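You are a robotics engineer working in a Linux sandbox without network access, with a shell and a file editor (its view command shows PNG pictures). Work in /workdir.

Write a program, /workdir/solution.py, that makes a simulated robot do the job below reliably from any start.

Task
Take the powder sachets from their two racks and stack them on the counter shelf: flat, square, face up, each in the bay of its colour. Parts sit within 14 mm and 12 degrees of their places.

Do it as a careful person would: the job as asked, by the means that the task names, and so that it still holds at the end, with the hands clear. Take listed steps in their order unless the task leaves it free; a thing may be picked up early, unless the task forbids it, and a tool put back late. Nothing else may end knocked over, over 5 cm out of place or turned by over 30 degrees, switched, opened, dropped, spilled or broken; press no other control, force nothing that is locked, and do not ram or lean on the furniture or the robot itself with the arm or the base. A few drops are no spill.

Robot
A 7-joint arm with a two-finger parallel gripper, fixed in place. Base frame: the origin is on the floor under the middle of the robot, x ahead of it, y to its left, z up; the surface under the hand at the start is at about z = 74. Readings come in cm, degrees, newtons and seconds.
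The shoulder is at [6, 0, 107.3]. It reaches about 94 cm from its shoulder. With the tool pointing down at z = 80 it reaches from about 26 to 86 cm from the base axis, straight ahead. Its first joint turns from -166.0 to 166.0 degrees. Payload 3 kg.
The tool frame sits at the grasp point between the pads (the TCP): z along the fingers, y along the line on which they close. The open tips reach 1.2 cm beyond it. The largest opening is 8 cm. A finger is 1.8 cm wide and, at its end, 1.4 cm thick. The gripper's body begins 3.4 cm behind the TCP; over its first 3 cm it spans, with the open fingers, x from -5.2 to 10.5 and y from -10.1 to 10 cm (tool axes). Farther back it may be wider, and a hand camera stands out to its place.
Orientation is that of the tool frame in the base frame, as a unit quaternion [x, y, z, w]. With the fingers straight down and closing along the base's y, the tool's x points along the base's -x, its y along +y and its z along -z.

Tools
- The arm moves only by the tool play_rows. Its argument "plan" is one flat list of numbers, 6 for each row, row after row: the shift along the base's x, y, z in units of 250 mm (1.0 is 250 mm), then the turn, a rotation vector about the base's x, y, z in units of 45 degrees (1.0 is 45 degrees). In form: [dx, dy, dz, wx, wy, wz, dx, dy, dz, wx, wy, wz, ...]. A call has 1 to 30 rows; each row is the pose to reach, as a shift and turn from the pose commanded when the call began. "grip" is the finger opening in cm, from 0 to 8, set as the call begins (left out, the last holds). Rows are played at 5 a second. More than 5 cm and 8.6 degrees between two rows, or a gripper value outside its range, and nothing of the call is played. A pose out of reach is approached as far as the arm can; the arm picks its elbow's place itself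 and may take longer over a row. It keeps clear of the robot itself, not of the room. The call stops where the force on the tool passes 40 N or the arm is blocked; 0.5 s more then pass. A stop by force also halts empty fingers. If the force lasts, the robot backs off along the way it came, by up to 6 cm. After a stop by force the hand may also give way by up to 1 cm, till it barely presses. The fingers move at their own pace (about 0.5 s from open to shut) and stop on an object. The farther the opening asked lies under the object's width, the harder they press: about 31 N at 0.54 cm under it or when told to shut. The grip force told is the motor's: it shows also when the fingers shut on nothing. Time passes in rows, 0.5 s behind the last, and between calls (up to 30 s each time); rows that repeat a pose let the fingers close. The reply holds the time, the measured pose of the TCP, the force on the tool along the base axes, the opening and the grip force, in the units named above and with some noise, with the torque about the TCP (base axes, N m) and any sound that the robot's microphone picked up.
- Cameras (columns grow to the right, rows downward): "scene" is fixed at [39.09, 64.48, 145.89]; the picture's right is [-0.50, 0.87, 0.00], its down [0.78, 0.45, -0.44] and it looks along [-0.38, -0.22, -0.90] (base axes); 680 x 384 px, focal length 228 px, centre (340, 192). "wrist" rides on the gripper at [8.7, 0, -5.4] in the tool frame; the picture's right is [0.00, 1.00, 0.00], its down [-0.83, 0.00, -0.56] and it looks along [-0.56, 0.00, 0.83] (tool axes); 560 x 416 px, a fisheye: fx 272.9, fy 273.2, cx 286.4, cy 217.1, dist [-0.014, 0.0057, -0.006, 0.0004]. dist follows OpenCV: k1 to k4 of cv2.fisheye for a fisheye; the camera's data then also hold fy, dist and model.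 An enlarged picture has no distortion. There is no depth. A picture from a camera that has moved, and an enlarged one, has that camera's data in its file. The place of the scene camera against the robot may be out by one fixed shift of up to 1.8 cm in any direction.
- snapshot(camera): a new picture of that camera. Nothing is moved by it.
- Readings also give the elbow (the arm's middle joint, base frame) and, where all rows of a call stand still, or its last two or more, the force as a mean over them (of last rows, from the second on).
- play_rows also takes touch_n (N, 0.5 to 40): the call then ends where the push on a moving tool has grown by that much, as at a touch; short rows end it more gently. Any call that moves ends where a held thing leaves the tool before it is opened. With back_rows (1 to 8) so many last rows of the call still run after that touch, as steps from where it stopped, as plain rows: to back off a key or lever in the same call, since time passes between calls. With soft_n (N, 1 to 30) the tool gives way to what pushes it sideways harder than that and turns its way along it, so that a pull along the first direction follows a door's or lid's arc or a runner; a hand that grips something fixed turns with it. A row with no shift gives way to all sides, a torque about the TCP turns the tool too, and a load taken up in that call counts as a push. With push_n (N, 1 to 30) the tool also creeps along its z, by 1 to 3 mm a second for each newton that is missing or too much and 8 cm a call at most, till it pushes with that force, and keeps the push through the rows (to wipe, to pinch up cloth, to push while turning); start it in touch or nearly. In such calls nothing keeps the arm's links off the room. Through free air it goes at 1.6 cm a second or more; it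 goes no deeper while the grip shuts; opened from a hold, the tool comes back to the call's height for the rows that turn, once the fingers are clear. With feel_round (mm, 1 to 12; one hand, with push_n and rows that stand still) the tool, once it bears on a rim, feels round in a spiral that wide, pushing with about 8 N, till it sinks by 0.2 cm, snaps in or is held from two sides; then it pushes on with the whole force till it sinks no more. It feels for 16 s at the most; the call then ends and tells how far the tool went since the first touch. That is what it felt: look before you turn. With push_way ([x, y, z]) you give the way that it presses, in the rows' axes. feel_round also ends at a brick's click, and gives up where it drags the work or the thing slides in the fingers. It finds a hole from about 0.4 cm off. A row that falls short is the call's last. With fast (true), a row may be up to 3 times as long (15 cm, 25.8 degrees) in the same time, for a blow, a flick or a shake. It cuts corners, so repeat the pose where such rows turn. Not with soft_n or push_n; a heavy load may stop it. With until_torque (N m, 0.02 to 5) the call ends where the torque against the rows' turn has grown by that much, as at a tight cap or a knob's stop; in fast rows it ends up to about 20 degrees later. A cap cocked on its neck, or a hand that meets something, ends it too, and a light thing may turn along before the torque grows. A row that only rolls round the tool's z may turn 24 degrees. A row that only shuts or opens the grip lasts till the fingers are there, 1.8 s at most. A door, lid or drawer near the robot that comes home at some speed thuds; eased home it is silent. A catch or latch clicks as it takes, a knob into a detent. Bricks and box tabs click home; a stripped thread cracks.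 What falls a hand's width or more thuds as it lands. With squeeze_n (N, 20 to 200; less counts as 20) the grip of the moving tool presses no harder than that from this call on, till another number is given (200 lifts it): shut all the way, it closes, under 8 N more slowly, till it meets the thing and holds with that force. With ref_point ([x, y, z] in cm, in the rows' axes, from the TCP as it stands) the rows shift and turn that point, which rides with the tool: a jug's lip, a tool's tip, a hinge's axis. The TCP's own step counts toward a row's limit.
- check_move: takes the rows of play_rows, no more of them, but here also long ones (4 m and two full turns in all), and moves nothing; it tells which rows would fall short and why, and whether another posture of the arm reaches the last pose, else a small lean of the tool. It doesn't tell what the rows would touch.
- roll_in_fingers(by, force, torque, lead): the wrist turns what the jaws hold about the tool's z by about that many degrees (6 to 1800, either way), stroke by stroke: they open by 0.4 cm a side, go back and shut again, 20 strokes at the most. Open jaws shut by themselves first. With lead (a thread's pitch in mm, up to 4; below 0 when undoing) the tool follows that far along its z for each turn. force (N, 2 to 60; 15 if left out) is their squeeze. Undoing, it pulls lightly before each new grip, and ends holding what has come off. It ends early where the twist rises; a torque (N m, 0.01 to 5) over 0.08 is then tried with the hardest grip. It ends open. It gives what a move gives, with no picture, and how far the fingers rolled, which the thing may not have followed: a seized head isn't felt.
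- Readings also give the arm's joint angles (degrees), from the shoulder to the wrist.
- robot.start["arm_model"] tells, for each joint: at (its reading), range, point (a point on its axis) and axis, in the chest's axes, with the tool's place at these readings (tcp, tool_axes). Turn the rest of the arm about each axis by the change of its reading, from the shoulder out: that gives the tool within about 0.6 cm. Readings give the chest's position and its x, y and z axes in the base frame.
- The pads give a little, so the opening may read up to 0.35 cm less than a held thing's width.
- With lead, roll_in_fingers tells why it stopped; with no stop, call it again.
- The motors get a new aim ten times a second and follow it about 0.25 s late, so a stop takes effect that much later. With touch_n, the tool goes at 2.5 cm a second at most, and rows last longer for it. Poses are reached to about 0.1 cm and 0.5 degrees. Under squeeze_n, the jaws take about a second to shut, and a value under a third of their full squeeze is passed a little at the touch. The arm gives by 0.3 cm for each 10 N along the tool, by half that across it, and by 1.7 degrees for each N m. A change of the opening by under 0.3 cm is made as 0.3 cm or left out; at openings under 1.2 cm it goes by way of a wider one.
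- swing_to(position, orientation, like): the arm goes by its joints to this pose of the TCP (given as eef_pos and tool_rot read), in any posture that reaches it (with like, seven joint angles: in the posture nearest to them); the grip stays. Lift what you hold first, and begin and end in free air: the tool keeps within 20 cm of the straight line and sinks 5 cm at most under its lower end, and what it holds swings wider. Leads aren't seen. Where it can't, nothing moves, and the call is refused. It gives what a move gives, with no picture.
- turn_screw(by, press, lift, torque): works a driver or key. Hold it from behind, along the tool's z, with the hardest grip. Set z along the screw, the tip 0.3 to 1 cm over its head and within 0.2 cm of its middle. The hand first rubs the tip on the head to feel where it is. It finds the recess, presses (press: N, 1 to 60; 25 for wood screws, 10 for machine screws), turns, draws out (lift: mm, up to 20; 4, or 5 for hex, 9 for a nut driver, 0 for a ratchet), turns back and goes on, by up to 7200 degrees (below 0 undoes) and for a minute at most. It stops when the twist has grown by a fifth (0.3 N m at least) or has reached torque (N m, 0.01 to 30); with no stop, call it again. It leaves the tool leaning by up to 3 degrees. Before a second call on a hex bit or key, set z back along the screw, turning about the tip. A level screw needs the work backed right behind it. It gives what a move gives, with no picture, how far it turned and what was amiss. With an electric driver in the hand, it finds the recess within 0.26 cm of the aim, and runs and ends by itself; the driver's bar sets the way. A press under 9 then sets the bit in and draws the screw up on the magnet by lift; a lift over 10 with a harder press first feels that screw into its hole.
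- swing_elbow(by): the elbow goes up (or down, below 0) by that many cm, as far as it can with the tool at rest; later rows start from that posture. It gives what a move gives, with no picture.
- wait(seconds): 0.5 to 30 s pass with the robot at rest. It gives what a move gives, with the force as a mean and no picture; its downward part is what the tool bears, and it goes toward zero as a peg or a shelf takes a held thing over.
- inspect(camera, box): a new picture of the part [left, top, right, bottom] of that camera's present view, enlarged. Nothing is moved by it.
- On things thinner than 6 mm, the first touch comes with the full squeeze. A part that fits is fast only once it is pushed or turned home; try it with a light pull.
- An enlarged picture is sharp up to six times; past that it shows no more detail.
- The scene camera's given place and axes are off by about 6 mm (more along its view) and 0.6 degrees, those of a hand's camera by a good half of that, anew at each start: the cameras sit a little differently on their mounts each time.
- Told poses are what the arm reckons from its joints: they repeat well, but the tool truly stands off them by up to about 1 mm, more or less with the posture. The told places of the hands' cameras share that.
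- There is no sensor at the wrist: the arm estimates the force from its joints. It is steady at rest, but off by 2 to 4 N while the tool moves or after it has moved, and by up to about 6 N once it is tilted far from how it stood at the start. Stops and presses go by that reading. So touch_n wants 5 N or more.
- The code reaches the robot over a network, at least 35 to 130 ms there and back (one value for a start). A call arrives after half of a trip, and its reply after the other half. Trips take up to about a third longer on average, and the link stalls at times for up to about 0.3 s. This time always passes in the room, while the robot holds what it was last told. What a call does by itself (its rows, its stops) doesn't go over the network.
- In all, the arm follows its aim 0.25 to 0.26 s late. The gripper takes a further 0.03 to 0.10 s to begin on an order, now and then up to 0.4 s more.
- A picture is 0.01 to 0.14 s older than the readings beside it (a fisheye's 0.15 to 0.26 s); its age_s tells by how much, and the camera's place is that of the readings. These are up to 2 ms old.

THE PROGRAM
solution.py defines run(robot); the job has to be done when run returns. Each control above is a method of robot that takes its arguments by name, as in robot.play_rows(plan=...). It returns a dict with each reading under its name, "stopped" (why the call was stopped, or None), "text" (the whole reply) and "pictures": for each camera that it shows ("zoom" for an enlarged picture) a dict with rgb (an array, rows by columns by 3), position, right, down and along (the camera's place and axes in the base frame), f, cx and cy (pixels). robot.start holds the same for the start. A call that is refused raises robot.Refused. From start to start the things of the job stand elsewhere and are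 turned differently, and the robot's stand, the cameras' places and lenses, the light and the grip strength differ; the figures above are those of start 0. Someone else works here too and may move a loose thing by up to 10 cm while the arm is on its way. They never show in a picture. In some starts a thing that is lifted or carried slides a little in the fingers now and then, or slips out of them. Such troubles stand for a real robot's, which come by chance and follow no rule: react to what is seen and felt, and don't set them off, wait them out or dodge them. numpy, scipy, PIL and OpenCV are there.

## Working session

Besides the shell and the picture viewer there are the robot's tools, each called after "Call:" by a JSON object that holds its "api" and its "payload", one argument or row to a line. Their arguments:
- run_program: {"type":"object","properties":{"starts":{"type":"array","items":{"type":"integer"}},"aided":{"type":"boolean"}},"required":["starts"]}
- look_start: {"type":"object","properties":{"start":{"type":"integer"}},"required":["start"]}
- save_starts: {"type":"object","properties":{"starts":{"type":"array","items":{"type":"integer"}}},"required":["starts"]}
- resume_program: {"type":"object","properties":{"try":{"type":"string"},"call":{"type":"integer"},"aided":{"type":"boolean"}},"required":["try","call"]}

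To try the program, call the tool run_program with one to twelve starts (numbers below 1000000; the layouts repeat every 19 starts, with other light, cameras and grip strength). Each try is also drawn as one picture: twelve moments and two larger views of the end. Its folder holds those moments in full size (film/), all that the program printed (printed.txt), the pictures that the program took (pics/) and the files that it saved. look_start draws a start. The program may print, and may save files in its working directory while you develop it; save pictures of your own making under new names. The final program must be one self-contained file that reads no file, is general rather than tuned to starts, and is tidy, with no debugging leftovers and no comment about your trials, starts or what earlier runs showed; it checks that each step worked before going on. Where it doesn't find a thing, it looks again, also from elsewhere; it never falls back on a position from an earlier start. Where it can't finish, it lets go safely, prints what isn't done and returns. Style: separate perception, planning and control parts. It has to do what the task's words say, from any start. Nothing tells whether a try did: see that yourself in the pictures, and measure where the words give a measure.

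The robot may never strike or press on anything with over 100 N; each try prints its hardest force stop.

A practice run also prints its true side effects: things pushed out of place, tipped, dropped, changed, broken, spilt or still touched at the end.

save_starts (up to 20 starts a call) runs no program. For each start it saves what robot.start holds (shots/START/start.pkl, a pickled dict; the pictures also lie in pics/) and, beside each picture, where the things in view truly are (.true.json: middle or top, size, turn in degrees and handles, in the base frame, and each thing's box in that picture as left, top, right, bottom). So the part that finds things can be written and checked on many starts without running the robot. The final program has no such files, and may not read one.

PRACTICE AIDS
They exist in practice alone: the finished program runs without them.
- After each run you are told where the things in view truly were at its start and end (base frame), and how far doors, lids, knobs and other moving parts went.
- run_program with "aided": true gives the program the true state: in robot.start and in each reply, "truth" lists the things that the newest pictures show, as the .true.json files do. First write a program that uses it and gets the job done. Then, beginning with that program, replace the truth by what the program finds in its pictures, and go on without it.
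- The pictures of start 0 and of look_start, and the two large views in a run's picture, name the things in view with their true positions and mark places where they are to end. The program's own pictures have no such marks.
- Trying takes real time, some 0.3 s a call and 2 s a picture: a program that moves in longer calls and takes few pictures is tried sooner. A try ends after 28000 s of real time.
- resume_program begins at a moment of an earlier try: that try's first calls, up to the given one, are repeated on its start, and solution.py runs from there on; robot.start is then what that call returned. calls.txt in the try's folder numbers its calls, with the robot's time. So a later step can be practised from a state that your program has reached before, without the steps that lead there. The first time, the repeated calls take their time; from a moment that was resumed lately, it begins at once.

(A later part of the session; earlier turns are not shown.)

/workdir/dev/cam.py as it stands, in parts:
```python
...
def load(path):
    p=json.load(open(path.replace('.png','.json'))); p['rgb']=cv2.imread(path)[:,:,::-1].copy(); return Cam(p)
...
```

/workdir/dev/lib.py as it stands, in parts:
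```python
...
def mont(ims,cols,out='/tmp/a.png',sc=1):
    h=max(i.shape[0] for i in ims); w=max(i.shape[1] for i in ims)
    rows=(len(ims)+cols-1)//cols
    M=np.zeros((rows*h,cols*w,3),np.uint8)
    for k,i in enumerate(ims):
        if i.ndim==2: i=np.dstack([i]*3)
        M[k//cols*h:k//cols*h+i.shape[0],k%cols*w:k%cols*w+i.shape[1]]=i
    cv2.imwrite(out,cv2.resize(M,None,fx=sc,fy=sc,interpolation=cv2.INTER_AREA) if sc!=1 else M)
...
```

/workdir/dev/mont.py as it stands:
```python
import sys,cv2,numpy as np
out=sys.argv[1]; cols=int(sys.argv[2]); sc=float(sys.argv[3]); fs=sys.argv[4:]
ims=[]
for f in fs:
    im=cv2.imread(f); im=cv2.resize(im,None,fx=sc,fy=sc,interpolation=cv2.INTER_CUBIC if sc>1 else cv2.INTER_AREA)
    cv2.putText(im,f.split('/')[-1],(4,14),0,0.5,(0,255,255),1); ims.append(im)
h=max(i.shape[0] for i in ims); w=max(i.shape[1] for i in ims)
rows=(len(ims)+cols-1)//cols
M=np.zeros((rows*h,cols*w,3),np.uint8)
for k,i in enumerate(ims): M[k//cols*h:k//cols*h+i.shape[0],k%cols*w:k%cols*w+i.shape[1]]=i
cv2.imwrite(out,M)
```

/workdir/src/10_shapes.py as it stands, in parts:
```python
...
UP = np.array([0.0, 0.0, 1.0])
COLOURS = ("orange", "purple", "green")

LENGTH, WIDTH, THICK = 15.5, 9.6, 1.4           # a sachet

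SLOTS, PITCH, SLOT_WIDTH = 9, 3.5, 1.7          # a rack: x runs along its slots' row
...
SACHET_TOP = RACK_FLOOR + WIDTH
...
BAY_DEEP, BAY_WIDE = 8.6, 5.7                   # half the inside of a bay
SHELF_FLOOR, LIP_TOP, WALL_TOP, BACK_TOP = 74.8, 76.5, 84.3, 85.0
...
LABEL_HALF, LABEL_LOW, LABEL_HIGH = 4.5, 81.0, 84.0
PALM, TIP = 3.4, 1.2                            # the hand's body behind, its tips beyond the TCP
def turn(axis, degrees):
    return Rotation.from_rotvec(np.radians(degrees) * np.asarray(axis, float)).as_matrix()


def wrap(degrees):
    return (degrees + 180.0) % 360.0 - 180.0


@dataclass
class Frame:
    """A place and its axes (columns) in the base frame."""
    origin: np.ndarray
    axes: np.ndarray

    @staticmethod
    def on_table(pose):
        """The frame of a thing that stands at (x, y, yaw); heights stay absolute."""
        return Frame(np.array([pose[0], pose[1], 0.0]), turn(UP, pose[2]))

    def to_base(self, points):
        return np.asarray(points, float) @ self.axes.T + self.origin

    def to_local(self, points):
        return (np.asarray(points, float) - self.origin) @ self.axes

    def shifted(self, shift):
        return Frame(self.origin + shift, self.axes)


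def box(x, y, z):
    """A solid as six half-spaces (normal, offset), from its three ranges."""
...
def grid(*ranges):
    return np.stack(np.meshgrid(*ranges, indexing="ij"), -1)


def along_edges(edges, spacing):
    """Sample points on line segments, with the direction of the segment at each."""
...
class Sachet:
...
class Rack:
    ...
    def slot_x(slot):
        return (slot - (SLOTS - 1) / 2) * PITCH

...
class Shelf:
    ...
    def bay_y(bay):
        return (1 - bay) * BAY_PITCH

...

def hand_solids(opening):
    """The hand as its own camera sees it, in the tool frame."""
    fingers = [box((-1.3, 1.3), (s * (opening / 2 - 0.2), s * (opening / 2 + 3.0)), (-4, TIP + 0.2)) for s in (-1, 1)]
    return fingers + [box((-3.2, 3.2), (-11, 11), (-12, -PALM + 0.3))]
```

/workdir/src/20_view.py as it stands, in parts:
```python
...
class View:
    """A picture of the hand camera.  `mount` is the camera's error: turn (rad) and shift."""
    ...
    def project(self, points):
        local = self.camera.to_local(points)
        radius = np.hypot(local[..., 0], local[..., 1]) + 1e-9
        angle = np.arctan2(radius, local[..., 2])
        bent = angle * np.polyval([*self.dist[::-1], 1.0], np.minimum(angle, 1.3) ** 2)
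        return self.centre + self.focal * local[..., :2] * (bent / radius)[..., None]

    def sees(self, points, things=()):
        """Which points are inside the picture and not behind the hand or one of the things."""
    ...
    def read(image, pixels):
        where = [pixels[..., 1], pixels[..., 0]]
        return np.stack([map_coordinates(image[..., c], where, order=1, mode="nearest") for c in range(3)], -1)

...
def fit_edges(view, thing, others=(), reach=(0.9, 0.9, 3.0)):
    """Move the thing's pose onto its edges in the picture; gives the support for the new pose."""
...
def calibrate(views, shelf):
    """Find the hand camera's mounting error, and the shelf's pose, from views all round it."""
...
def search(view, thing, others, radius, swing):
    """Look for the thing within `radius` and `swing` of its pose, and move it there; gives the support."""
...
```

View /tmp/a.png

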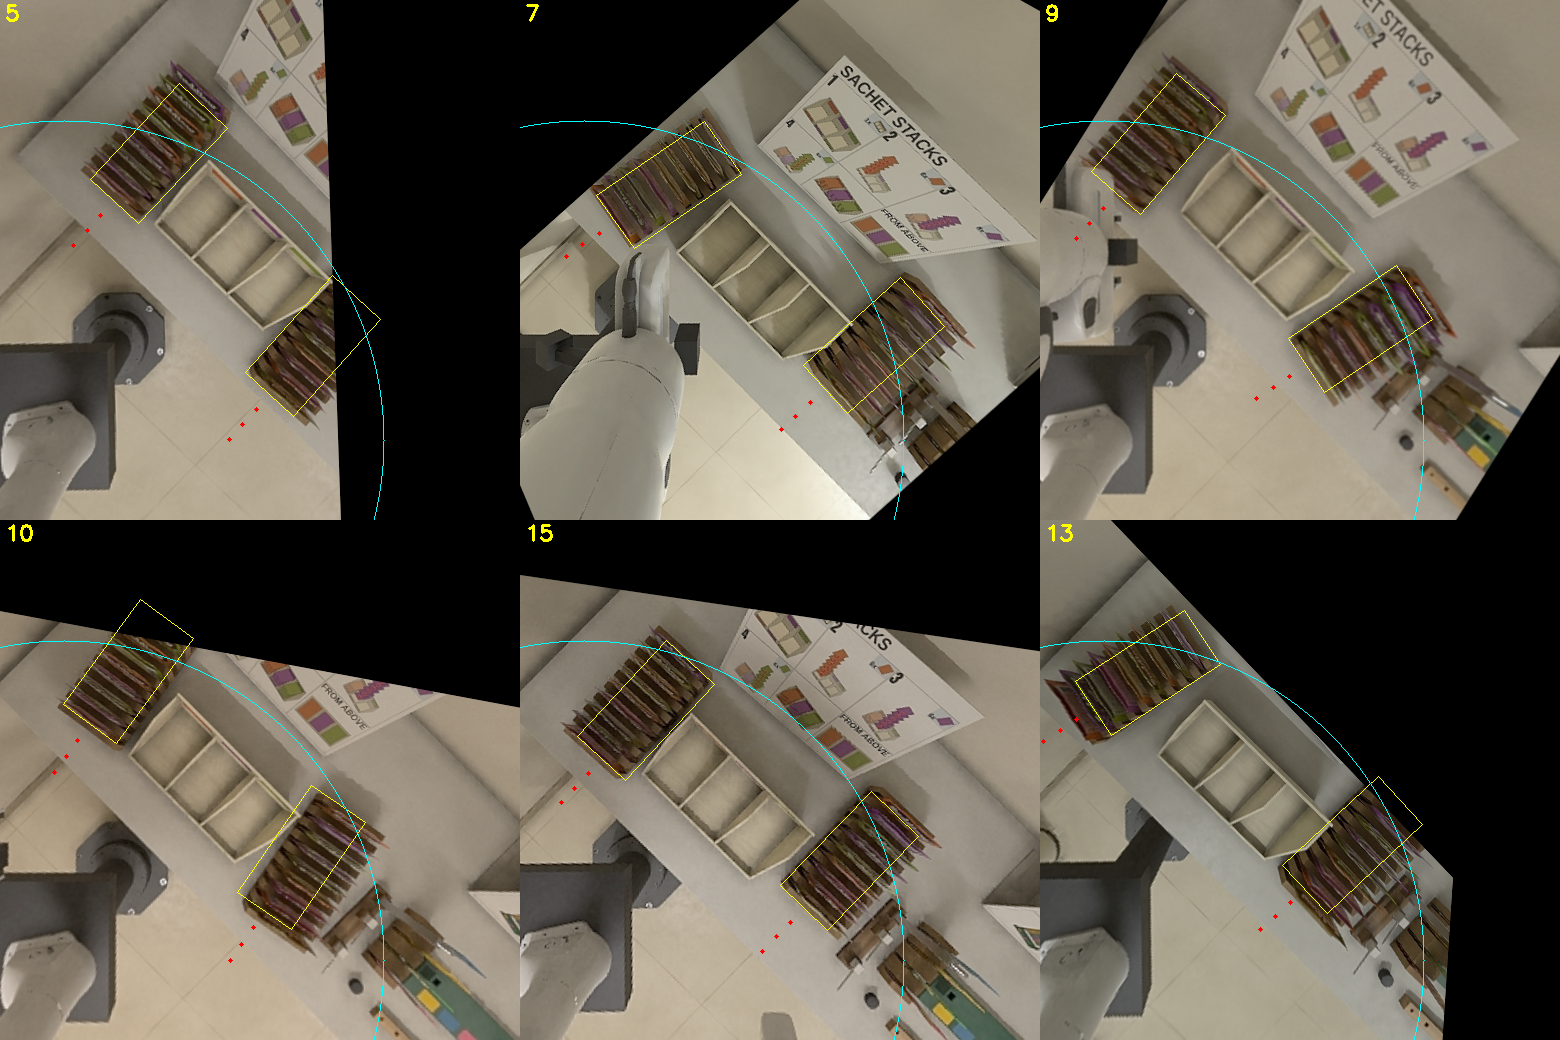

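```bash
cd /workdir; cat >> dev/lib.py <<'E'

def scatter(x,y,cols,size=400,rad=2):
    im=np.full((size,size,3),255,np.uint8); x=np.asarray(x);y=np.asarray(y)
    x0,x1,y0,y1=x.min(),x.max(),y.min(),y.max()
    f=lambda a,b:(int(35+(a-x0)/(x1-x0)*(size-45)),int(size-20-(b-y0)/(y1-y0)*(size-30)))
    for t in np.linspace(0,1,5):
        a=x0+t*(x1-x0); b=y0+t*(y1-y0)
        cv2.putText(im,f'{a:.2f}',(f(a,y0)[0]-15,size-4),0,.35,(0,0,0),1); cv2.putText(im,f'{b:.2f}',(0,f(x0,b)[1]+4),0,.35,(0,0,0),1)
    for a,b,c,r in zip(x,y,cols,np.broadcast_to(rad,x.shape)): cv2.circle(im,f(a,b),int(r),c,-1)
    return im
BGR=[(0,140,255),(200,0,160),(0,170,0),(90,90,90)]
E
cat > /tmp/p.py <<'E'
exec(open('/workdir/dev/lib.py').read())
R=np.load('/tmp/R.npy'); g=R[:,2]>.8
ims=[scatter(R[g,1]+np.random.randn(g.sum())*.2,R[g,4+i],[(0,0,255) if f else (255,0,0) for f in R[g,3]]) for i in (0,1)]
g=R[:,9]>.8
ims.append(scatter(R[g,7],R[g,8],[BGR[int(i)] for i in R[g,6]],rad=np.where(R[g,1]<2,4,1)))
mont(ims,3)
E
python3 /tmp/p.py
```

```text
(no output)
```

View /tmp/a.png

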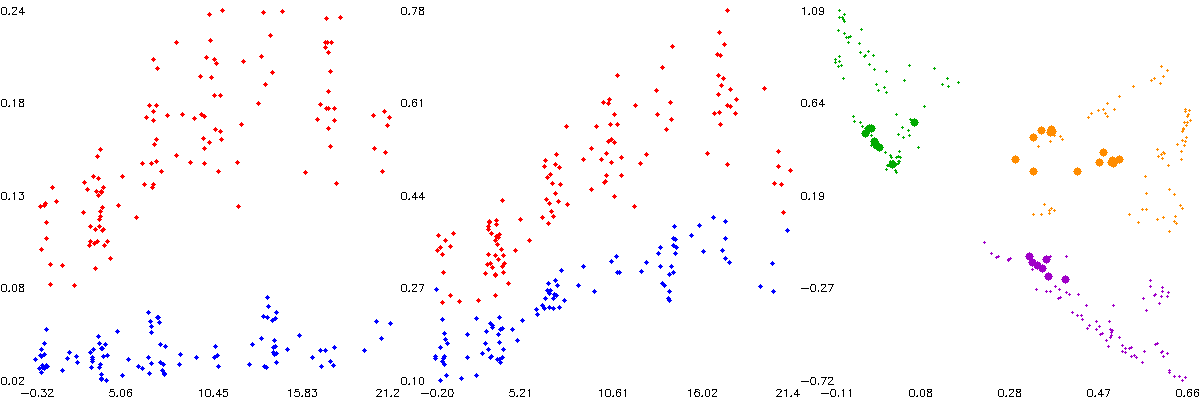

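```bash
cd /workdir; p=runs/005_start4/pics; python3 dev/mont.py /tmp/a.png 3 1 $p/020_wrist.png $p/056_wrist.png $p/062_wrist.png $p/067_wrist.png $p/070_wrist.png $p/073_wrist.png
```

```text
(no output)
```

View /tmp/a.png

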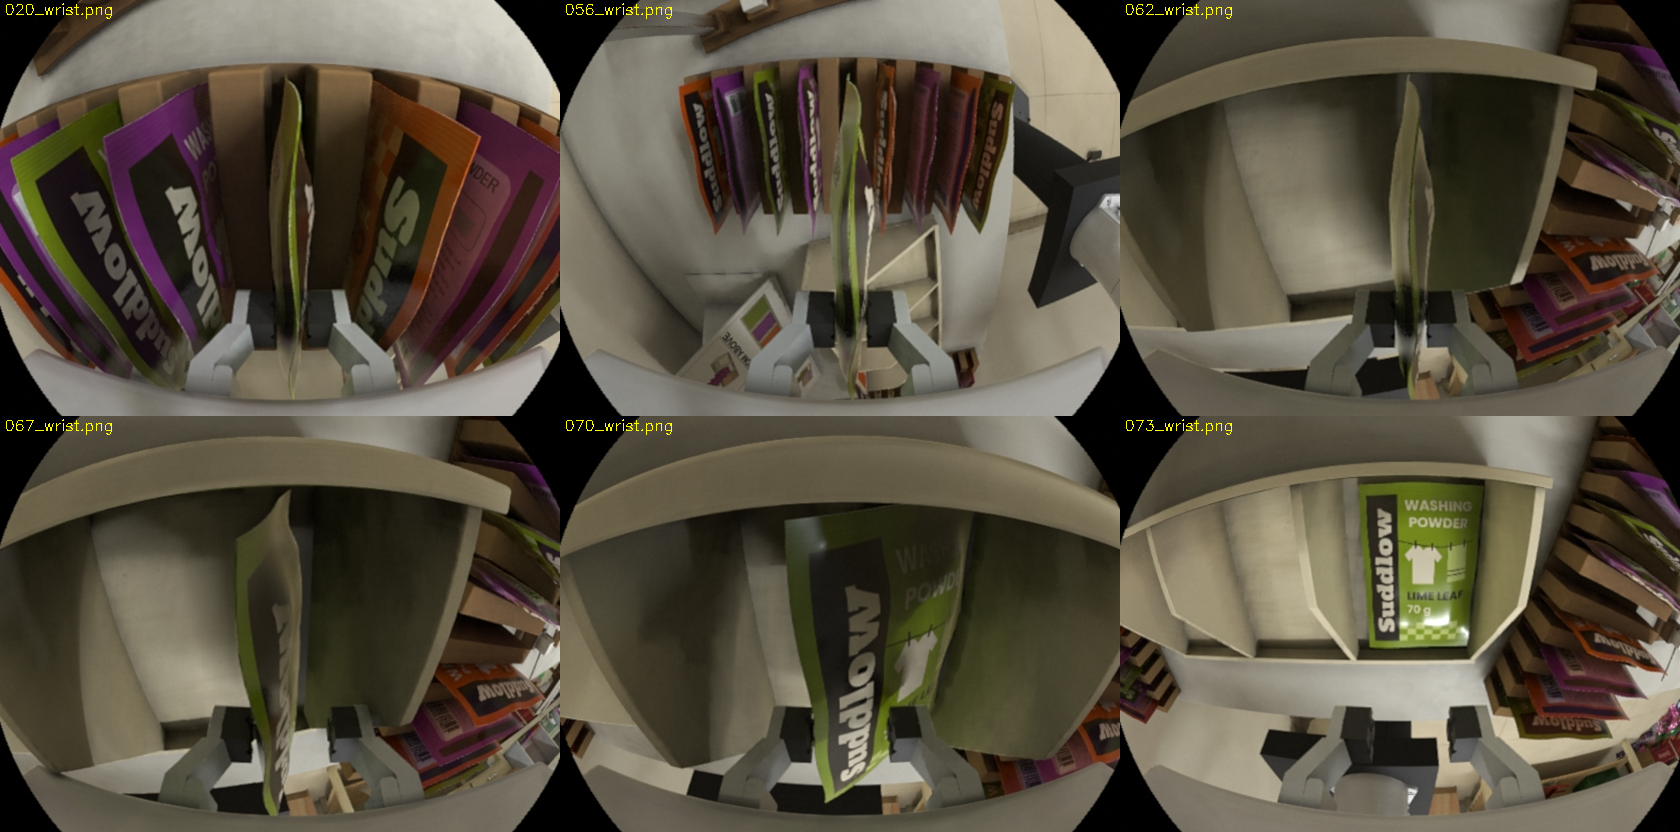

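```bash
cd /workdir; cat > /tmp/f.py <<'E'
exec(open('/workdir/dev/lib.py').read())
L=pickle.load(open('runs/005_start4/log.pkl','rb'))
pic=[o for n,o in L if 'wrist' in o['pictures']][-1]['pictures']['wrist']
view=View(pic,Frame(np.array([51.79,-7.46,91.66]),turn(UP,180)@np.diag([-1.,1,-1])),hand_solids(3),np.zeros(6))
sh=Shelf(np.array([51.7,4.0,0.])); print(fit_edges(view,sh),sh.pose)
ims=[]
for z in (75.5,76.0):
    P=grid(np.arange(9,-9,-.025)+51.8,np.arange(6,-6,-.025)-8.5,[z])[:,:,0]
    im=view.read(view.rgb,view.project(P))[:,:,::-1].astype(np.uint8).copy()
    for k in range(-8,9): cv2.line(im,(0,360-k*40),(12,360-k*40),(0,255,255)); cv2.putText(im,str(k),(14,364-k*40),0,.4,(0,255,255))
    for k in range(-5,6): cv2.line(im,(240-k*40,0),(240-k*40,12),(0,255,255)); cv2.putText(im,str(k),(236-k*40,24),0,.4,(0,255,255))
    ims.append(im)
mont(ims,2)
E
python3 /tmp/f.py
```

```text
0.5086705202312138 [52.14  3.85  0.  ]
```

View /tmp/a.png

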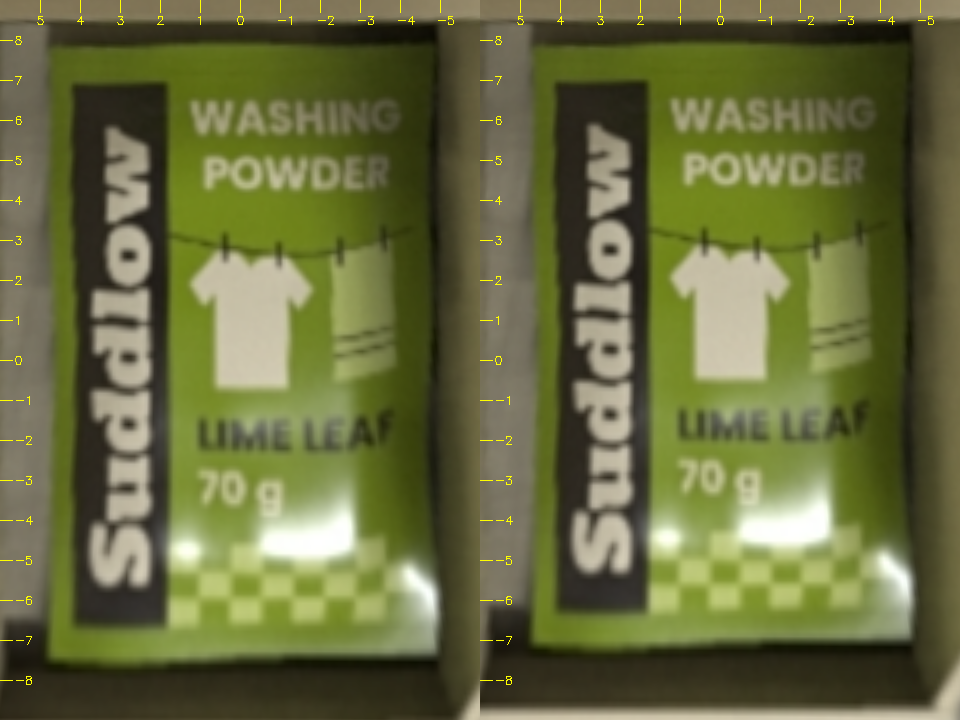

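```bash
cd /workdir; python3 - <<'E'
s=open('src/10_shapes.py').read()
s=s.replace('''LENGTH, WIDTH, THICK = 15.5, 9.6, 1.4           # a sachet
''','''LENGTH, WIDTH, THICK = 15.5, 9.6, 1.4           # a sachet: x along it, y toward its name band
BAND_HALF, BAND_NEAR, BAND_FAR = 6.8, 1.8, 4.15
''')
s=s.replace('''def hand_solids(opening):''','''@dataclass
class Lying:
    """A sachet that lies face up on something at `level`."""
    pose: np.ndarray
    level: float
    BRIGHT_TOPS = False

    @staticmethod
    def solids():
        return []

    def edges(self):
        seam, face = self.level + THICK / 2, self.level + 0.85 * THICK
        x, y = LENGTH / 2, WIDTH / 2
        rim = [(-x, -y, seam), (x, -y, seam), (x, y, seam), (-x, y, seam)]
        band = [(-BAND_HALF, BAND_NEAR, face), (BAND_HALF, BAND_NEAR, face),
                (BAND_HALF, BAND_FAR, seam + 0.1), (-BAND_HALF, BAND_FAR, seam + 0.1)]
        edges = [(loop[k - 1], loop[k]) for loop in (rim, band, band) for k in range(4)]
        return along_edges(edges + 2 * [band[1:3], band[::3]], 0.5)


def hand_solids(opening):''')
s+='\n'
open('src/10_shapes.py','w').write(s)
E
cat > src/30_read.py <<'E'
CHROMA = np.array([(0.72, 0.75), (0.71, -0.79), (-0.17, 1.02)])


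def colour_votes(view, points):
    """For each colour, the share of the points that clearly have its hue."""
    chroma = view.colours(points.reshape(-1, 3))[1]
    along = chroma @ (CHROMA / np.linalg.norm(CHROMA, axis=1, keepdims=True)).T
    clear = along.max(1) > 0.35
    return np.bincount(along.argmax(1)[clear], minlength=len(COLOURS)) / max(len(chroma), 1)


def lettering(view, points, seen):
    """The contrast along rows of points 1 mm apart: high on the name band, low on a sachet's back."""
    brightness = view.read(view.log, view.project(points)).mean(-1)
    detail = brightness - uniform_filter1d(brightness, 21, axis=-1)
    return np.sqrt(np.mean(detail[seen] ** 2))


def read_bays(view, shelf):
    """The colour of each bay's label, or None unless all three are plain to see."""
    colours = []
    for bay in range(3):
        label = grid([BAY_DEEP], shelf.bay_y(bay) + np.linspace(-0.8, 0.8, 15) * LABEL_HALF,
                     np.linspace(LABEL_LOW + 0.6, LABEL_HIGH - 0.6, 4))
        votes = colour_votes(view, Frame.on_table(shelf.pose).to_base(label))
        colours.append(COLOURS[votes.argmax()] if votes.max() > 0.6 else None)
    return colours if set(colours) == set(COLOURS) else None


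def read_slot(view, rack, slot):
    """Votes for the colour of the sachet in the slot, and a vote (-1 to 1) for its facing."""
    frame, x = Frame.on_table(rack.pose), rack.slot_x(slot)
    aside = frame.to_local(view.camera.origin)[0] - x
    rim = frame.to_base(grid([x], np.arange(-7, 7, 0.2), SACHET_TOP - np.arange(0.1, 0.65, 0.1)))
    votes = colour_votes(view, rim[view.sees(rim)])
    band = grid([x + 0.52 * np.sign(aside)], np.arange(-4.5, 4.5, 0.1), SACHET_TOP - np.arange(1.3, 2.8, 0.15))
    band = frame.to_base(band[0].swapaxes(0, 1))
    seen = view.sees(band, [rack])
    if abs(aside) < 5 or seen.mean() < 0.8:
        return votes, 0.0
    return votes, np.sign(aside) * np.clip((lettering(view, band, seen) - 0.095) / 0.04, -1, 1)


def read_top(view, shelf, bay):
    """The top sachet of a bay: its support as lying flat, its pose in the bay, its colour votes, its lettering."""
    frame = Frame.on_table(shelf.pose)
    place = np.append(frame.to_base([0, shelf.bay_y(bay), 0])[:2], shelf.pose[2])
    sachet = Lying(place, shelf.level(bay) - THICK)
    below = replace(shelf, counts=[count - (k == bay) for k, count in enumerate(shelf.counts)])
    support = fit_edges(view, sachet, [below], reach=(1.8, 1.8, 9.0))
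    lying, top = Frame.on_table(sachet.pose), [shelf.level(bay)]
    face = lying.to_base(grid(np.arange(-7, 7, 0.4), np.arange(-4.2, 1.5, 0.4), top))
    band = lying.to_base(grid(np.arange(-4.5, 4.5, 0.1), np.arange(2.2, 3.5, 0.15), top)[:, :, 0].swapaxes(0, 1))
    offset = (sachet.pose - place) @ frame.axes
    return support, offset, colour_votes(view, face), lettering(view, band, np.ones(band.shape[:2], bool))


E
cat > src/40_plan.py <<'E'
# =============================================================================
# Planning
# =============================================================================

REACH = 78.5            # from the shoulder's axis, with the fingers down and the elbow still bent
HOVER, CARRY = 96.0, 99.5
PINCH = 1.1             # how far under a sachet's top edge the TCP takes it
LEAN = 14.0             # of a sachet as it is stood in its bay; more would lay the palm on a divider
FOOT = 1.15             # from the divider to the middle of the sachet's lower edge


def heading(degrees):
    return turn(UP, degrees)[:, 0]


def downward(point, yaw, tilt=0.0):
    """The tool at a point with its fingers down; its camera is on the side opposite to `yaw`."""
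    return Frame(np.array(point, float), turn(UP, yaw) @ turn((0, 1, 0), tilt) @ np.diag([-1.0, 1.0, -1.0]))


def at_height(tool, height):
    return tool.shifted(UP * (height - tool.origin[2]))


class Kinematics:
    """The arm's model, to choose postures with the elbow up."""

    def __init__(self, start):
        model = start["arm_model"]
        self.rest = np.array(model["at"], float)
        self.low, self.high = np.array(model["range"], float).T + [[6.0], [-6.0]]
        self.points = np.array(model["point"], float) + start["chest position"]
        self.axes = np.array(model["axis"], float)
        self.axes /= np.linalg.norm(self.axes, axis=1, keepdims=True)
        self.tool = Frame(np.array(model["tcp"], float) + start["chest position"], np.array(model["tool_axes"]).T)
        self.shoulder = self.points[1] * (1, 1, 0)

    def forward(self, joints):
        """The tool's frame and the Jacobian (lengths in units of 30 cm) at these joint angles."""
        turns = Rotation.from_rotvec(self.axes * np.radians(joints - self.rest)[:, None]).as_matrix()
        link, points, axes = Frame(np.zeros(3), np.eye(3)), [], []
        for point, axis, rotation in zip(self.points, self.axes, turns):
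            points.append(link.to_base(point))
            axes.append(link.axes @ axis)
            link = Frame(link.to_base(point - rotation @ point), link.axes @ rotation)
        tool = Frame(link.to_base(self.tool.origin), link.axes @ self.tool.axes)
        return tool, np.vstack([np.cross(axes, tool.origin - points).T / 30, np.transpose(axes)])

    def posture(self, goal):
        """Joint angles that put the tool at the goal, or None."""
        away = goal.origin - self.shoulder
        bearing = np.degrees(np.arctan2(away[1], away[0]))
        yaw = np.degrees(np.arctan2(-goal.axes[0, 1], goal.axes[1, 1]))
        middle = (self.low[6] + self.high[6]) / 2
        natural = np.array([bearing, 20, 0, 110, 0, 50, middle + wrap(bearing - yaw - middle)])
        joints = np.clip(natural, self.low, self.high)
        for step in range(50):
            tool, jacobian = self.forward(joints)
            error = np.append((goal.origin - tool.origin) / 30, Rotation.from_matrix(goal.axes @ tool.axes.T).as_rotvec())
            free = np.ones(7, bool)
            for _ in range(2):
                part = jacobian * free
                inverse = part.T @ np.linalg.inv(part @ part.T + 1e-3 * np.eye(6))
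                change = np.degrees(inverse @ error)
                if step < 20:
                    change += 0.3 * (np.eye(7) - inverse @ part) @ ((natural - joints) * free)
                free &= ~((joints <= self.low) & (change < 0) | (joints >= self.high) & (change > 0))
            joints = np.clip(joints + change * min(1, 20 / (np.abs(change).max() + 1e-9)), self.low, self.high)
        return joints if np.linalg.norm(error) < 0.005 else None

    def within_reach(self, tool, reach=REACH):
        """The tool's frame, drawn in toward the shoulder as far as needed."""
        away = (tool.origin - self.shoulder) * (1, 1, 0)
        return tool.shifted(away * min(0, reach / np.linalg.norm(away) - 1))

    def overreach(self, rack, slot):
        """How far the rack has to slide along its row toward the robot for the slot to be in reach."""
        along, across, _ = Frame.on_table(rack.pose).to_local(self.shoulder)
        return rack.slot_x(slot) - along - np.sqrt(max(REACH ** 2 - across ** 2, 0))


def shelf_views(shelf):
    """Places from which to see the shelf: from its front first, then from its other sides."""
    frame, yaw = Frame.on_table(shelf.pose), shelf.pose[2]
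    return [downward(frame.to_base((-3, 0, 104)), yaw, 8), downward(frame.to_base((0, 4, 102)), yaw - 90),
            downward(frame.to_base((0, -4, 102)), yaw + 90), downward(frame.to_base((0, 0, 97)), yaw + 180)]


def over_slot(rack, slot, shelf, height):
    """The tool over a slot, ready to pinch, with its camera on the side of the shelf."""
    frame = Frame.on_table(rack.pose)
    side = np.sign(frame.to_local(np.append(shelf.pose[:2], 0))[1])
    return downward(frame.to_base((rack.slot_x(slot), 0, height)), rack.pose[2] - 90 * side)


def over_bay(shelf, bay, face, height):
    """The tool over a bay, turned so that a face that looks along `face` times its y looks to the right."""
    point = Frame.on_table(shelf.pose).to_base((0, shelf.bay_y(bay), height))
    return downward(point, shelf.pose[2] + (180 if face > 0 else 0))


def plan_laying(shelf, bay, face):
    """The tool as it stands the sachet by the right divider, and its places as it tips it over to the left."""
    frame, level = Frame.on_table(shelf.pose), shelf.level(bay)
    upright = over_bay(shelf, bay, face, 0).axes
    wall = shelf.bay_y(bay) - BAY_WIDE

    def tool(y, z, lean):
        return Frame(frame.to_base((0, y, z)), turn(frame.axes[:, 0], -lean) @ upright)

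    sin, cos = np.sin(np.radians(LEAN)), np.cos(np.radians(LEAN))
    y, z = wall + FOOT + (WIDTH - PINCH) * sin, level + THICK / 2 * sin + (WIDTH - PINCH) * cos
    tip = max(level + WIDTH / 2, BACK_TOP + 0.4 - PALM - TIP)
    rise = (tip - level) / WIDTH
    clear = wall + THICK * rise + WIDTH * np.sqrt(1 - rise ** 2) + 0.3
    return tool(y, z, LEAN), tool(y + 1.3, z, 0.6 * LEAN), tool(clear - LAY_OPENING / 2, tip + TIP, 0)


PICK_OPENING, LAY_OPENING = 2.3, 4.2


E
cat > src/50_control.py <<'E'
# =============================================================================
# Control
# =============================================================================

class Trouble(Exception):
    """A step did not work."""


class Arm:
    """Moves of the tool to frames in the base, and pictures of its camera."""

    def __init__(self, robot):
        self.robot, self.state = robot, robot.start
        self.kinematics = Kinematics(robot.start)
        self.mount = np.zeros(6)

    @property
    def tool(self):
        return Frame(np.array(self.state["eef_pos"], float), Rotation.from_quat(self.state["tool_rot"]).as_matrix())

    @property
    def gap(self):
        return self.state["finger_gap"]

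    def holds(self):
        return 0.6 * THICK < self.gap < 1.25 * THICK and self.state["grip_force"] > 8

    def swing(self, goal):
        """Go to the goal through free air; False if there is no way."""
        posture = self.kinematics.posture(goal)
        if posture is None:
            return False
        try:
            self.state = self.robot.swing_to(position=goal.origin.tolist(), like=posture.tolist(),
                                             orientation=Rotation.from_matrix(goal.axes).as_quat().tolist())
        except self.robot.Refused:
            return False
        return not self.state["stopped"]

    def move(self, *goals, step=3.0, rest=0, **options):
        """Go straight through the goals at `step` cm a row, then rest for some rows; False if stopped."""
        path = [self.tool]
        for goal in goals:
            last = path[-1]
            shift, spin = goal.origin - last.origin, Rotation.from_matrix(goal.axes @ last.axes.T).as_rotvec()
            count = int(max(np.linalg.norm(shift) / step, np.degrees(np.linalg.norm(spin)) / min(8, 4 * step))) + 1
            path += [Frame(last.origin + shift * k, Rotation.from_rotvec(spin * k).as_matrix() @ last.axes)
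                     for k in np.arange(1, count + 1) / count]
        path += [path[-1]] * rest
        for first in range(0, len(path) - 1, 30):
            begin = path[first]
            rows = [np.append((frame.origin - begin.origin) / 25,
                              Rotation.from_matrix(frame.axes @ begin.axes.T).as_rotvec(degrees=True) / 45)
                    for frame in path[first + 1:first + 31]]
            self.state = self.robot.play_rows(plan=np.concatenate(rows).tolist(), **options)
            if self.state["stopped"]:
                return False
        return np.linalg.norm(self.tool.origin - path[-1].origin) < 1.0

    def grip(self, opening):
        self.move(rest=4, grip=opening)

    def look(self):
        self.move(rest=1)
        picture = self.robot.snapshot(camera="wrist")["pictures"]["wrist"]
        return View(picture, self.tool, hand_solids(self.gap), self.mount)


E
cat > src/60_job.py <<'E'
# =============================================================================
# The job
# =============================================================================

SURE = 0.55     # the support from which a fitted pose is believed


class Job:
    def __init__(self, robot):
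        self.arm = Arm(robot)
        self.kinematics = self.arm.kinematics
        self.shelf, self.racks = None, []
        self.drawn = [0.0, 0.0]

    def others(self, thing):
        return [other for other in [self.shelf, *self.racks] if other is not thing]

    def views_from(self, places):
        for place in places:
            if self.arm.swing(self.kinematics.within_reach(place, 75)):
                yield self.arm.look()

    def find_shelf(self):
        shoulder = self.kinematics.shoulder
        for bearing in (25, 0, 50, -25, -50):
            for view in self.views_from([downward(shoulder + 38 * heading(bearing) + 108 * UP, bearing)]):
                shelf = Shelf(np.append((shoulder + 55 * heading(bearing))[:2], bearing))
                if search(view, shelf, (), 35, 60) < 0.4:
                    continue
                views = list(self.views_from(shelf_views(shelf)))
                if len(views) < 3:
                    continue
                mount, support = calibrate(views, shelf)
                shelf.colours = read_bays(views[0], shelf)
                LOG('shelf', shelf.pose, mount, support, shelf.colours, len(views))
                if support > SURE and shelf.colours:
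                    self.shelf, self.arm.mount = shelf, mount
                    return
        raise Trouble("the shelf was not found")

    def find_rack(self, side):
        frame, yaw = Frame.on_table(self.shelf.pose), self.shelf.pose[2]
        places = [downward(frame.to_base((x, side * y, z)), yaw + 90 * side)
                  for x, y, z in ((0, 28, 101), (-6, 24, 104), (4, 32, 104))]
        for view in self.views_from(places):
            rack = Rack(np.append(frame.to_base((2, side * 33, 0))[:2], yaw))
            support = search(view, rack, [self.shelf], 14, 30)
            LOG('rack', rack.pose, support)
            if support > SURE:
                self.racks.append(rack)
                return self.read_rack(rack, view)
        raise Trouble("a rack was not found")

    def read_rack(self, rack, view):
        readings = [[read_slot(view, rack, slot) for slot in range(SLOTS)]]
        for view in self.views_from(over_slot(rack, slot, self.shelf, HOVER) for slot in (0.5, 5.5, -1, 3, 7)):
            if not self.track(view, rack):
                continue
            readings.append([read_slot(view, rack, slot) for slot in range(SLOTS)])
            votes, facings = (np.sum([[slot[k] for slot in reading] for reading in readings], 0) for k in (0, 1))
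            ranked = np.sort(votes)
            LOG('read', facings, ranked[:, 2], ranked[:, 1])
            if (np.abs(facings) > 0.8).all() and (ranked[:, 2] - ranked[:, 1] > 0.8).all():
                rack.slots = [Sachet(COLOURS[vote.argmax()], int(np.sign(facing))) for vote, facing in zip(votes, facings)]
                LOG('slots', ''.join(s.colour[0].upper() if s.facing < 0 else s.colour[0] for s in rack.slots))
                return
        raise Trouble("the sachets in a rack could not be told")

    def track(self, view, thing):
        """Update the thing's pose from the view; False if it isn't to be seen."""
        for wide in (False, True):
            guess = replace(thing)
            others = self.others(thing)
            support = search(view, guess, others, 13, 35) if wide else fit_edges(view, guess, others)
            LOG('track', type(thing).__name__, wide, guess.pose, guess.pose - thing.pose, round(support, 2))
            if support > SURE:
                thing.pose = guess.pose
                return True
        return False

    def pinch(self, rack, slot):
        arm = self.arm
        if not arm.swing(over_slot(rack, slot, self.shelf, HOVER)):
            raise Trouble("no way to the slot")
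        if not self.track(arm.look(), rack):
            raise Trouble("lost the rack")
        pinch = over_slot(rack, slot, self.shelf, SACHET_TOP - PINCH)
        arm.move(at_height(pinch, SACHET_TOP + TIP + 1.0), grip=PICK_OPENING)
        if not arm.move(pinch, step=0.5, touch_n=8):
            raise Trouble("fingers met something")
        arm.grip(0)
        if not arm.holds():
            raise Trouble("no sachet")

    def slide(self, index, distance):
        arm, rack = self.arm, self.racks[index]
        before = arm.tool
        arm.move(before.shifted(-distance * heading(rack.pose[2])), step=0.5, touch_n=15)
        shift = arm.tool.origin - before.origin
        rack.pose = rack.pose + shift * (1, 1, 0)
        self.drawn[index] -= shift @ heading(rack.pose[2])

    def take(self, index, slot):
        arm, rack = self.arm, self.racks[index]
        filled = [k for k in range(SLOTS) if rack.slots[k]]
        if self.kinematics.overreach(rack, slot) > 0.5:
            self.pinch(rack, filled[0])
            self.slide(index, self.kinematics.overreach(rack, filled[-1]))
            arm.grip(PICK_OPENING)
            arm.move(at_height(arm.tool, HOVER))
        self.pinch(rack, slot)
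        if self.drawn[index] > 0.5 and self.kinematics.overreach(rack, filled[-1]) + self.drawn[index] < 0:
            self.slide(index, -self.drawn[index])
        sachet, rack.slots[slot] = rack.slots[slot], None
        face = np.sign(sachet.facing * heading(rack.pose[2]) @ arm.tool.axes[:, 1])
        arm.move(at_height(arm.tool, 89), at_height(arm.tool, CARRY), step=1.5)
        if not arm.holds():
            raise Trouble("slipped in lifting")
        self.track(arm.look(), rack)
        return face

    def lay(self, bay, face):
        arm, shelf = self.arm, self.shelf
        if not arm.swing(over_bay(shelf, bay, face, CARRY)):
            raise Trouble("no way to the bay")
        view = arm.look()
        if not arm.holds():
            raise Trouble("slipped in carrying")
        if not self.track(view, shelf):
            raise Trouble("lost the shelf")
        stand, loosen, clear = plan_laying(shelf, bay, face)
        left = heading(shelf.pose[2] + 90)
        arm.move(at_height(stand, CARRY - 4).shifted(0.6 * left), stand.shifted(2.5 * UP + 0.4 * left), step=2)
        arm.move(stand.shifted(0.5 * UP), stand.shifted(-0.4 * UP), step=0.2, touch_n=6)
        LOG('stood', arm.tool.origin - stand.origin, arm.state['force'])
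        arm.move(arm.tool, loosen, step=0.6, grip=PICK_OPENING)
        arm.move(clear, step=0.5, grip=LAY_OPENING)
        arm.move(at_height(clear, CARRY))
        shelf.counts[bay] += 1
        view = arm.look()
        self.track(view, shelf)
        LOG('top', bay, shelf.counts[bay], face, *read_top(view, shelf, bay))

    def work(self):
        self.find_shelf()
        for side in (1, -1):
            self.find_rack(side)
        for bay, colour in enumerate(self.shelf.colours):
            for index, rack in enumerate(self.racks):
                for slot in reversed(range(SLOTS)):
                    if rack.slots[slot] and rack.slots[slot].colour == colour:
                        LOG('== take', index, slot, colour)
                        self.lay(bay, self.take(index, slot))


def run(robot):
    job = Job(robot)
    try:
        job.work()
    except Trouble as trouble:
        print("Not done:", trouble)
E
cat > dev/harness.py <<'E'


# ---- development harness ----
import pickle, time, traceback
np.set_printoptions(precision=2, suppress=True, linewidth=200)
def LOG(*a):
    with open('out.txt', 'a') as f: print(*[round(float(x), 3) if isinstance(x, (float, np.floating)) else x for x in a], file=f)
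class Spy:
    KNOWN = ('time','eef_pos','tool_rot','force','torque','finger_gap','grip_force','joint angles','elbow','chest position','chest axes',"joints allow a turn about the tool's z of", 'mean force')
    def __init__(s, r):
        s.r = r; s.start = r.start; s.Refused = r.Refused; s.n = 0; s.last = r.start; s.pics = []; s.seen = []; s.job = None
        s.truth(r.start)
    def truth(s, o):
        for t in o.get('truth', []):
            c = np.array(t['centre']); key = np.r_[c, t.get('tilt', 0) / 10]
            if all(np.abs(key - k).max() > 0.35 for k in s.seen):
                s.seen.append(key)
                if s.n > 12 and (abs(c[2] - 79.3) > .15 or 'sachet' not in t['name']): LOG('      T', t['name'][-12:], t['centre'], t['yaw'], t.get('tilt'), t.get('foot_top_z'))
    def __getattr__(s, name):
        def call(**kw):
            try: o = getattr(s.r, name)(**kw)
            except s.r.Refused as e:
                LOG('   REFUSED', name, e); raise
            s.n += 1
            if 'eef_pos' in o:
                s.last = o
                ex = [l[:110] for l in o['text'].split('\n') if l.split(':')[0] not in s.KNOWN and l != o['stopped']]
                if len(kw.get('plan', [])) != 6 or ex or o['stopped']:
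                    LOG(f'   #{s.n}', name[:5], o['time'], o['eef_pos'], 'F', o['force'], 'g', o['finger_gap'], o['grip_force'], 'q', [round(x) for x in o['joint angles']], (o['stopped'] or '')[:70], *ex)
            else:
                p = {k: dict(v, rgb=cv2.imencode('.png', np.asarray(v['rgb'], np.uint8))[1]) for k, v in o['pictures'].items()}
                j = s.job
                rec = dict(n=s.n, pictures=p, truth=o.get('truth'), state={k: s.last[k] for k in ('eef_pos', 'tool_rot', 'finger_gap', 'time')}, mount=j.arm.mount,
                           shelf=j.shelf and dict(vars(j.shelf)), racks=[dict(pose=r.pose, slots=[x and (x.colour, x.facing) for x in r.slots]) for r in j.racks])
                with open('log.pkl', 'ab') as f: pickle.dump(rec, f)
                LOG(f'   #{s.n} pic')
                s.truth(o)
            return o
        return call
_Job, _run = Job, run
class Job(_Job):
    def __init__(s, robot):
        super().__init__(robot); robot.job = s
def run(robot):
    t = time.process_time(); spy = Spy(robot)
    _run(spy)
    LOG('cpu', time.process_time() - t)
E
cat > dev/build.sh <<'E'
#!/bin/sh
cd /workdir; cat src/*.py > solution.py; [ "$1" = final ] || cat dev/harness.py $1 >> solution.py; python3 -c "import solution"
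E
chmod +x dev/build.sh; dev/build.sh
```

```text
(no output)
```

Call:
{"api": "run_program", "payload": {
  "starts": [7],
  "aided": true
}}

```text
start 7: the program ran to its end; ended at 188 s after 124 calls; force stops 0; side effects: none; picture: runs/008_start7/film.png
truly, at the start (base frame, cm): washing powder sachet middle [15.8, 55.8, 79.3], turned 0.0 degrees; washing powder sachet middle [18.7, 57.8, 79.3], turned 0.0 degrees; washing powder sachet middle [21.5, 59.8, 79.3], turned 0.0 degrees; washing powder sachet middle [24.4, 61.8, 79.3], turned 0.0 degrees; washing powder sachet middle [27.3, 63.8, 79.3], turned 0.0 degrees; washing powder sachet middle [30.2, 65.7, 79.3], turned 0.0 degrees; washing powder sachet middle [33.0, 67.7, 79.3], turned 0.0 degrees; washing powder sachet middle [35.9, 69.7, 79.3], turned 0.0 degrees; washing powder sachet middle [38.8, 71.7, 79.3], turned 0.0 degrees; washing powder sachet middle [68.1, 14.2, 79.3], turned 0.0 degrees; washing powder sachet middle [70.7, 16.5, 79.3], turned 0.0 degrees; washing powder sachet middle [73.3, 18.9, 79.3], turned 0.0 degrees; washing powder sachet middle [75.9, 21.2, 79.3], turned 0.0 degrees; washing powder sachet middle [78.5, 23.6, 79.3], turned 0.0 degrees; washing powder sachet middle [81.1, 25.9, 79.3], turned 0.0 degrees; washing powder sachet middle [83.7, 28.3, 79.3], turned 0.0 degrees
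truly, at the end (base frame, cm): washing powder sachet middle [40.2, 47.5, 78.4], turned -45.0 degrees; washing powder sachet middle [18.7, 57.8, 79.3], turned -48.0 degrees; washing powder sachet middle [21.5, 59.8, 79.3], turned -48.0 degrees; washing powder sachet middle [24.4, 61.8, 79.3], turned -48.0 degrees; washing powder sachet middle [40.1, 47.6, 77.0], turned -45.0 degrees; washing powder sachet middle [30.2, 65.7, 79.3], turned -48.0 degrees; washing powder sachet middle [39.9, 47.7, 75.5], turned -45.0 degrees; washing powder sachet middle [35.9, 69.7, 79.3], turned -48.0 degrees; washing powder sachet middle [38.8, 71.7, 79.3], turned -48.0 degrees; washing powder sachet middle [59.8, 6.5, 79.3], turned -53.0 degrees; washing powder sachet middle [62.4, 9.0, 79.3], turned -54.0 degrees; washing powder sachet middle [65.0, 11.4, 79.3], turned -54.0 degrees; washing powder sachet middle [67.6, 13.8, 79.3], turned -54.0 degrees; washing powder sachet middle [70.2, 16.1, 79.3], turned -54.0 degrees; washing powder sachet middle [72.7, 18.5, 79.3], turned -54.0 degrees; washing powder sachet middle [75.3, 20.9, 79.3], turned -54.0 degrees
Not done: slipped in lifting
```

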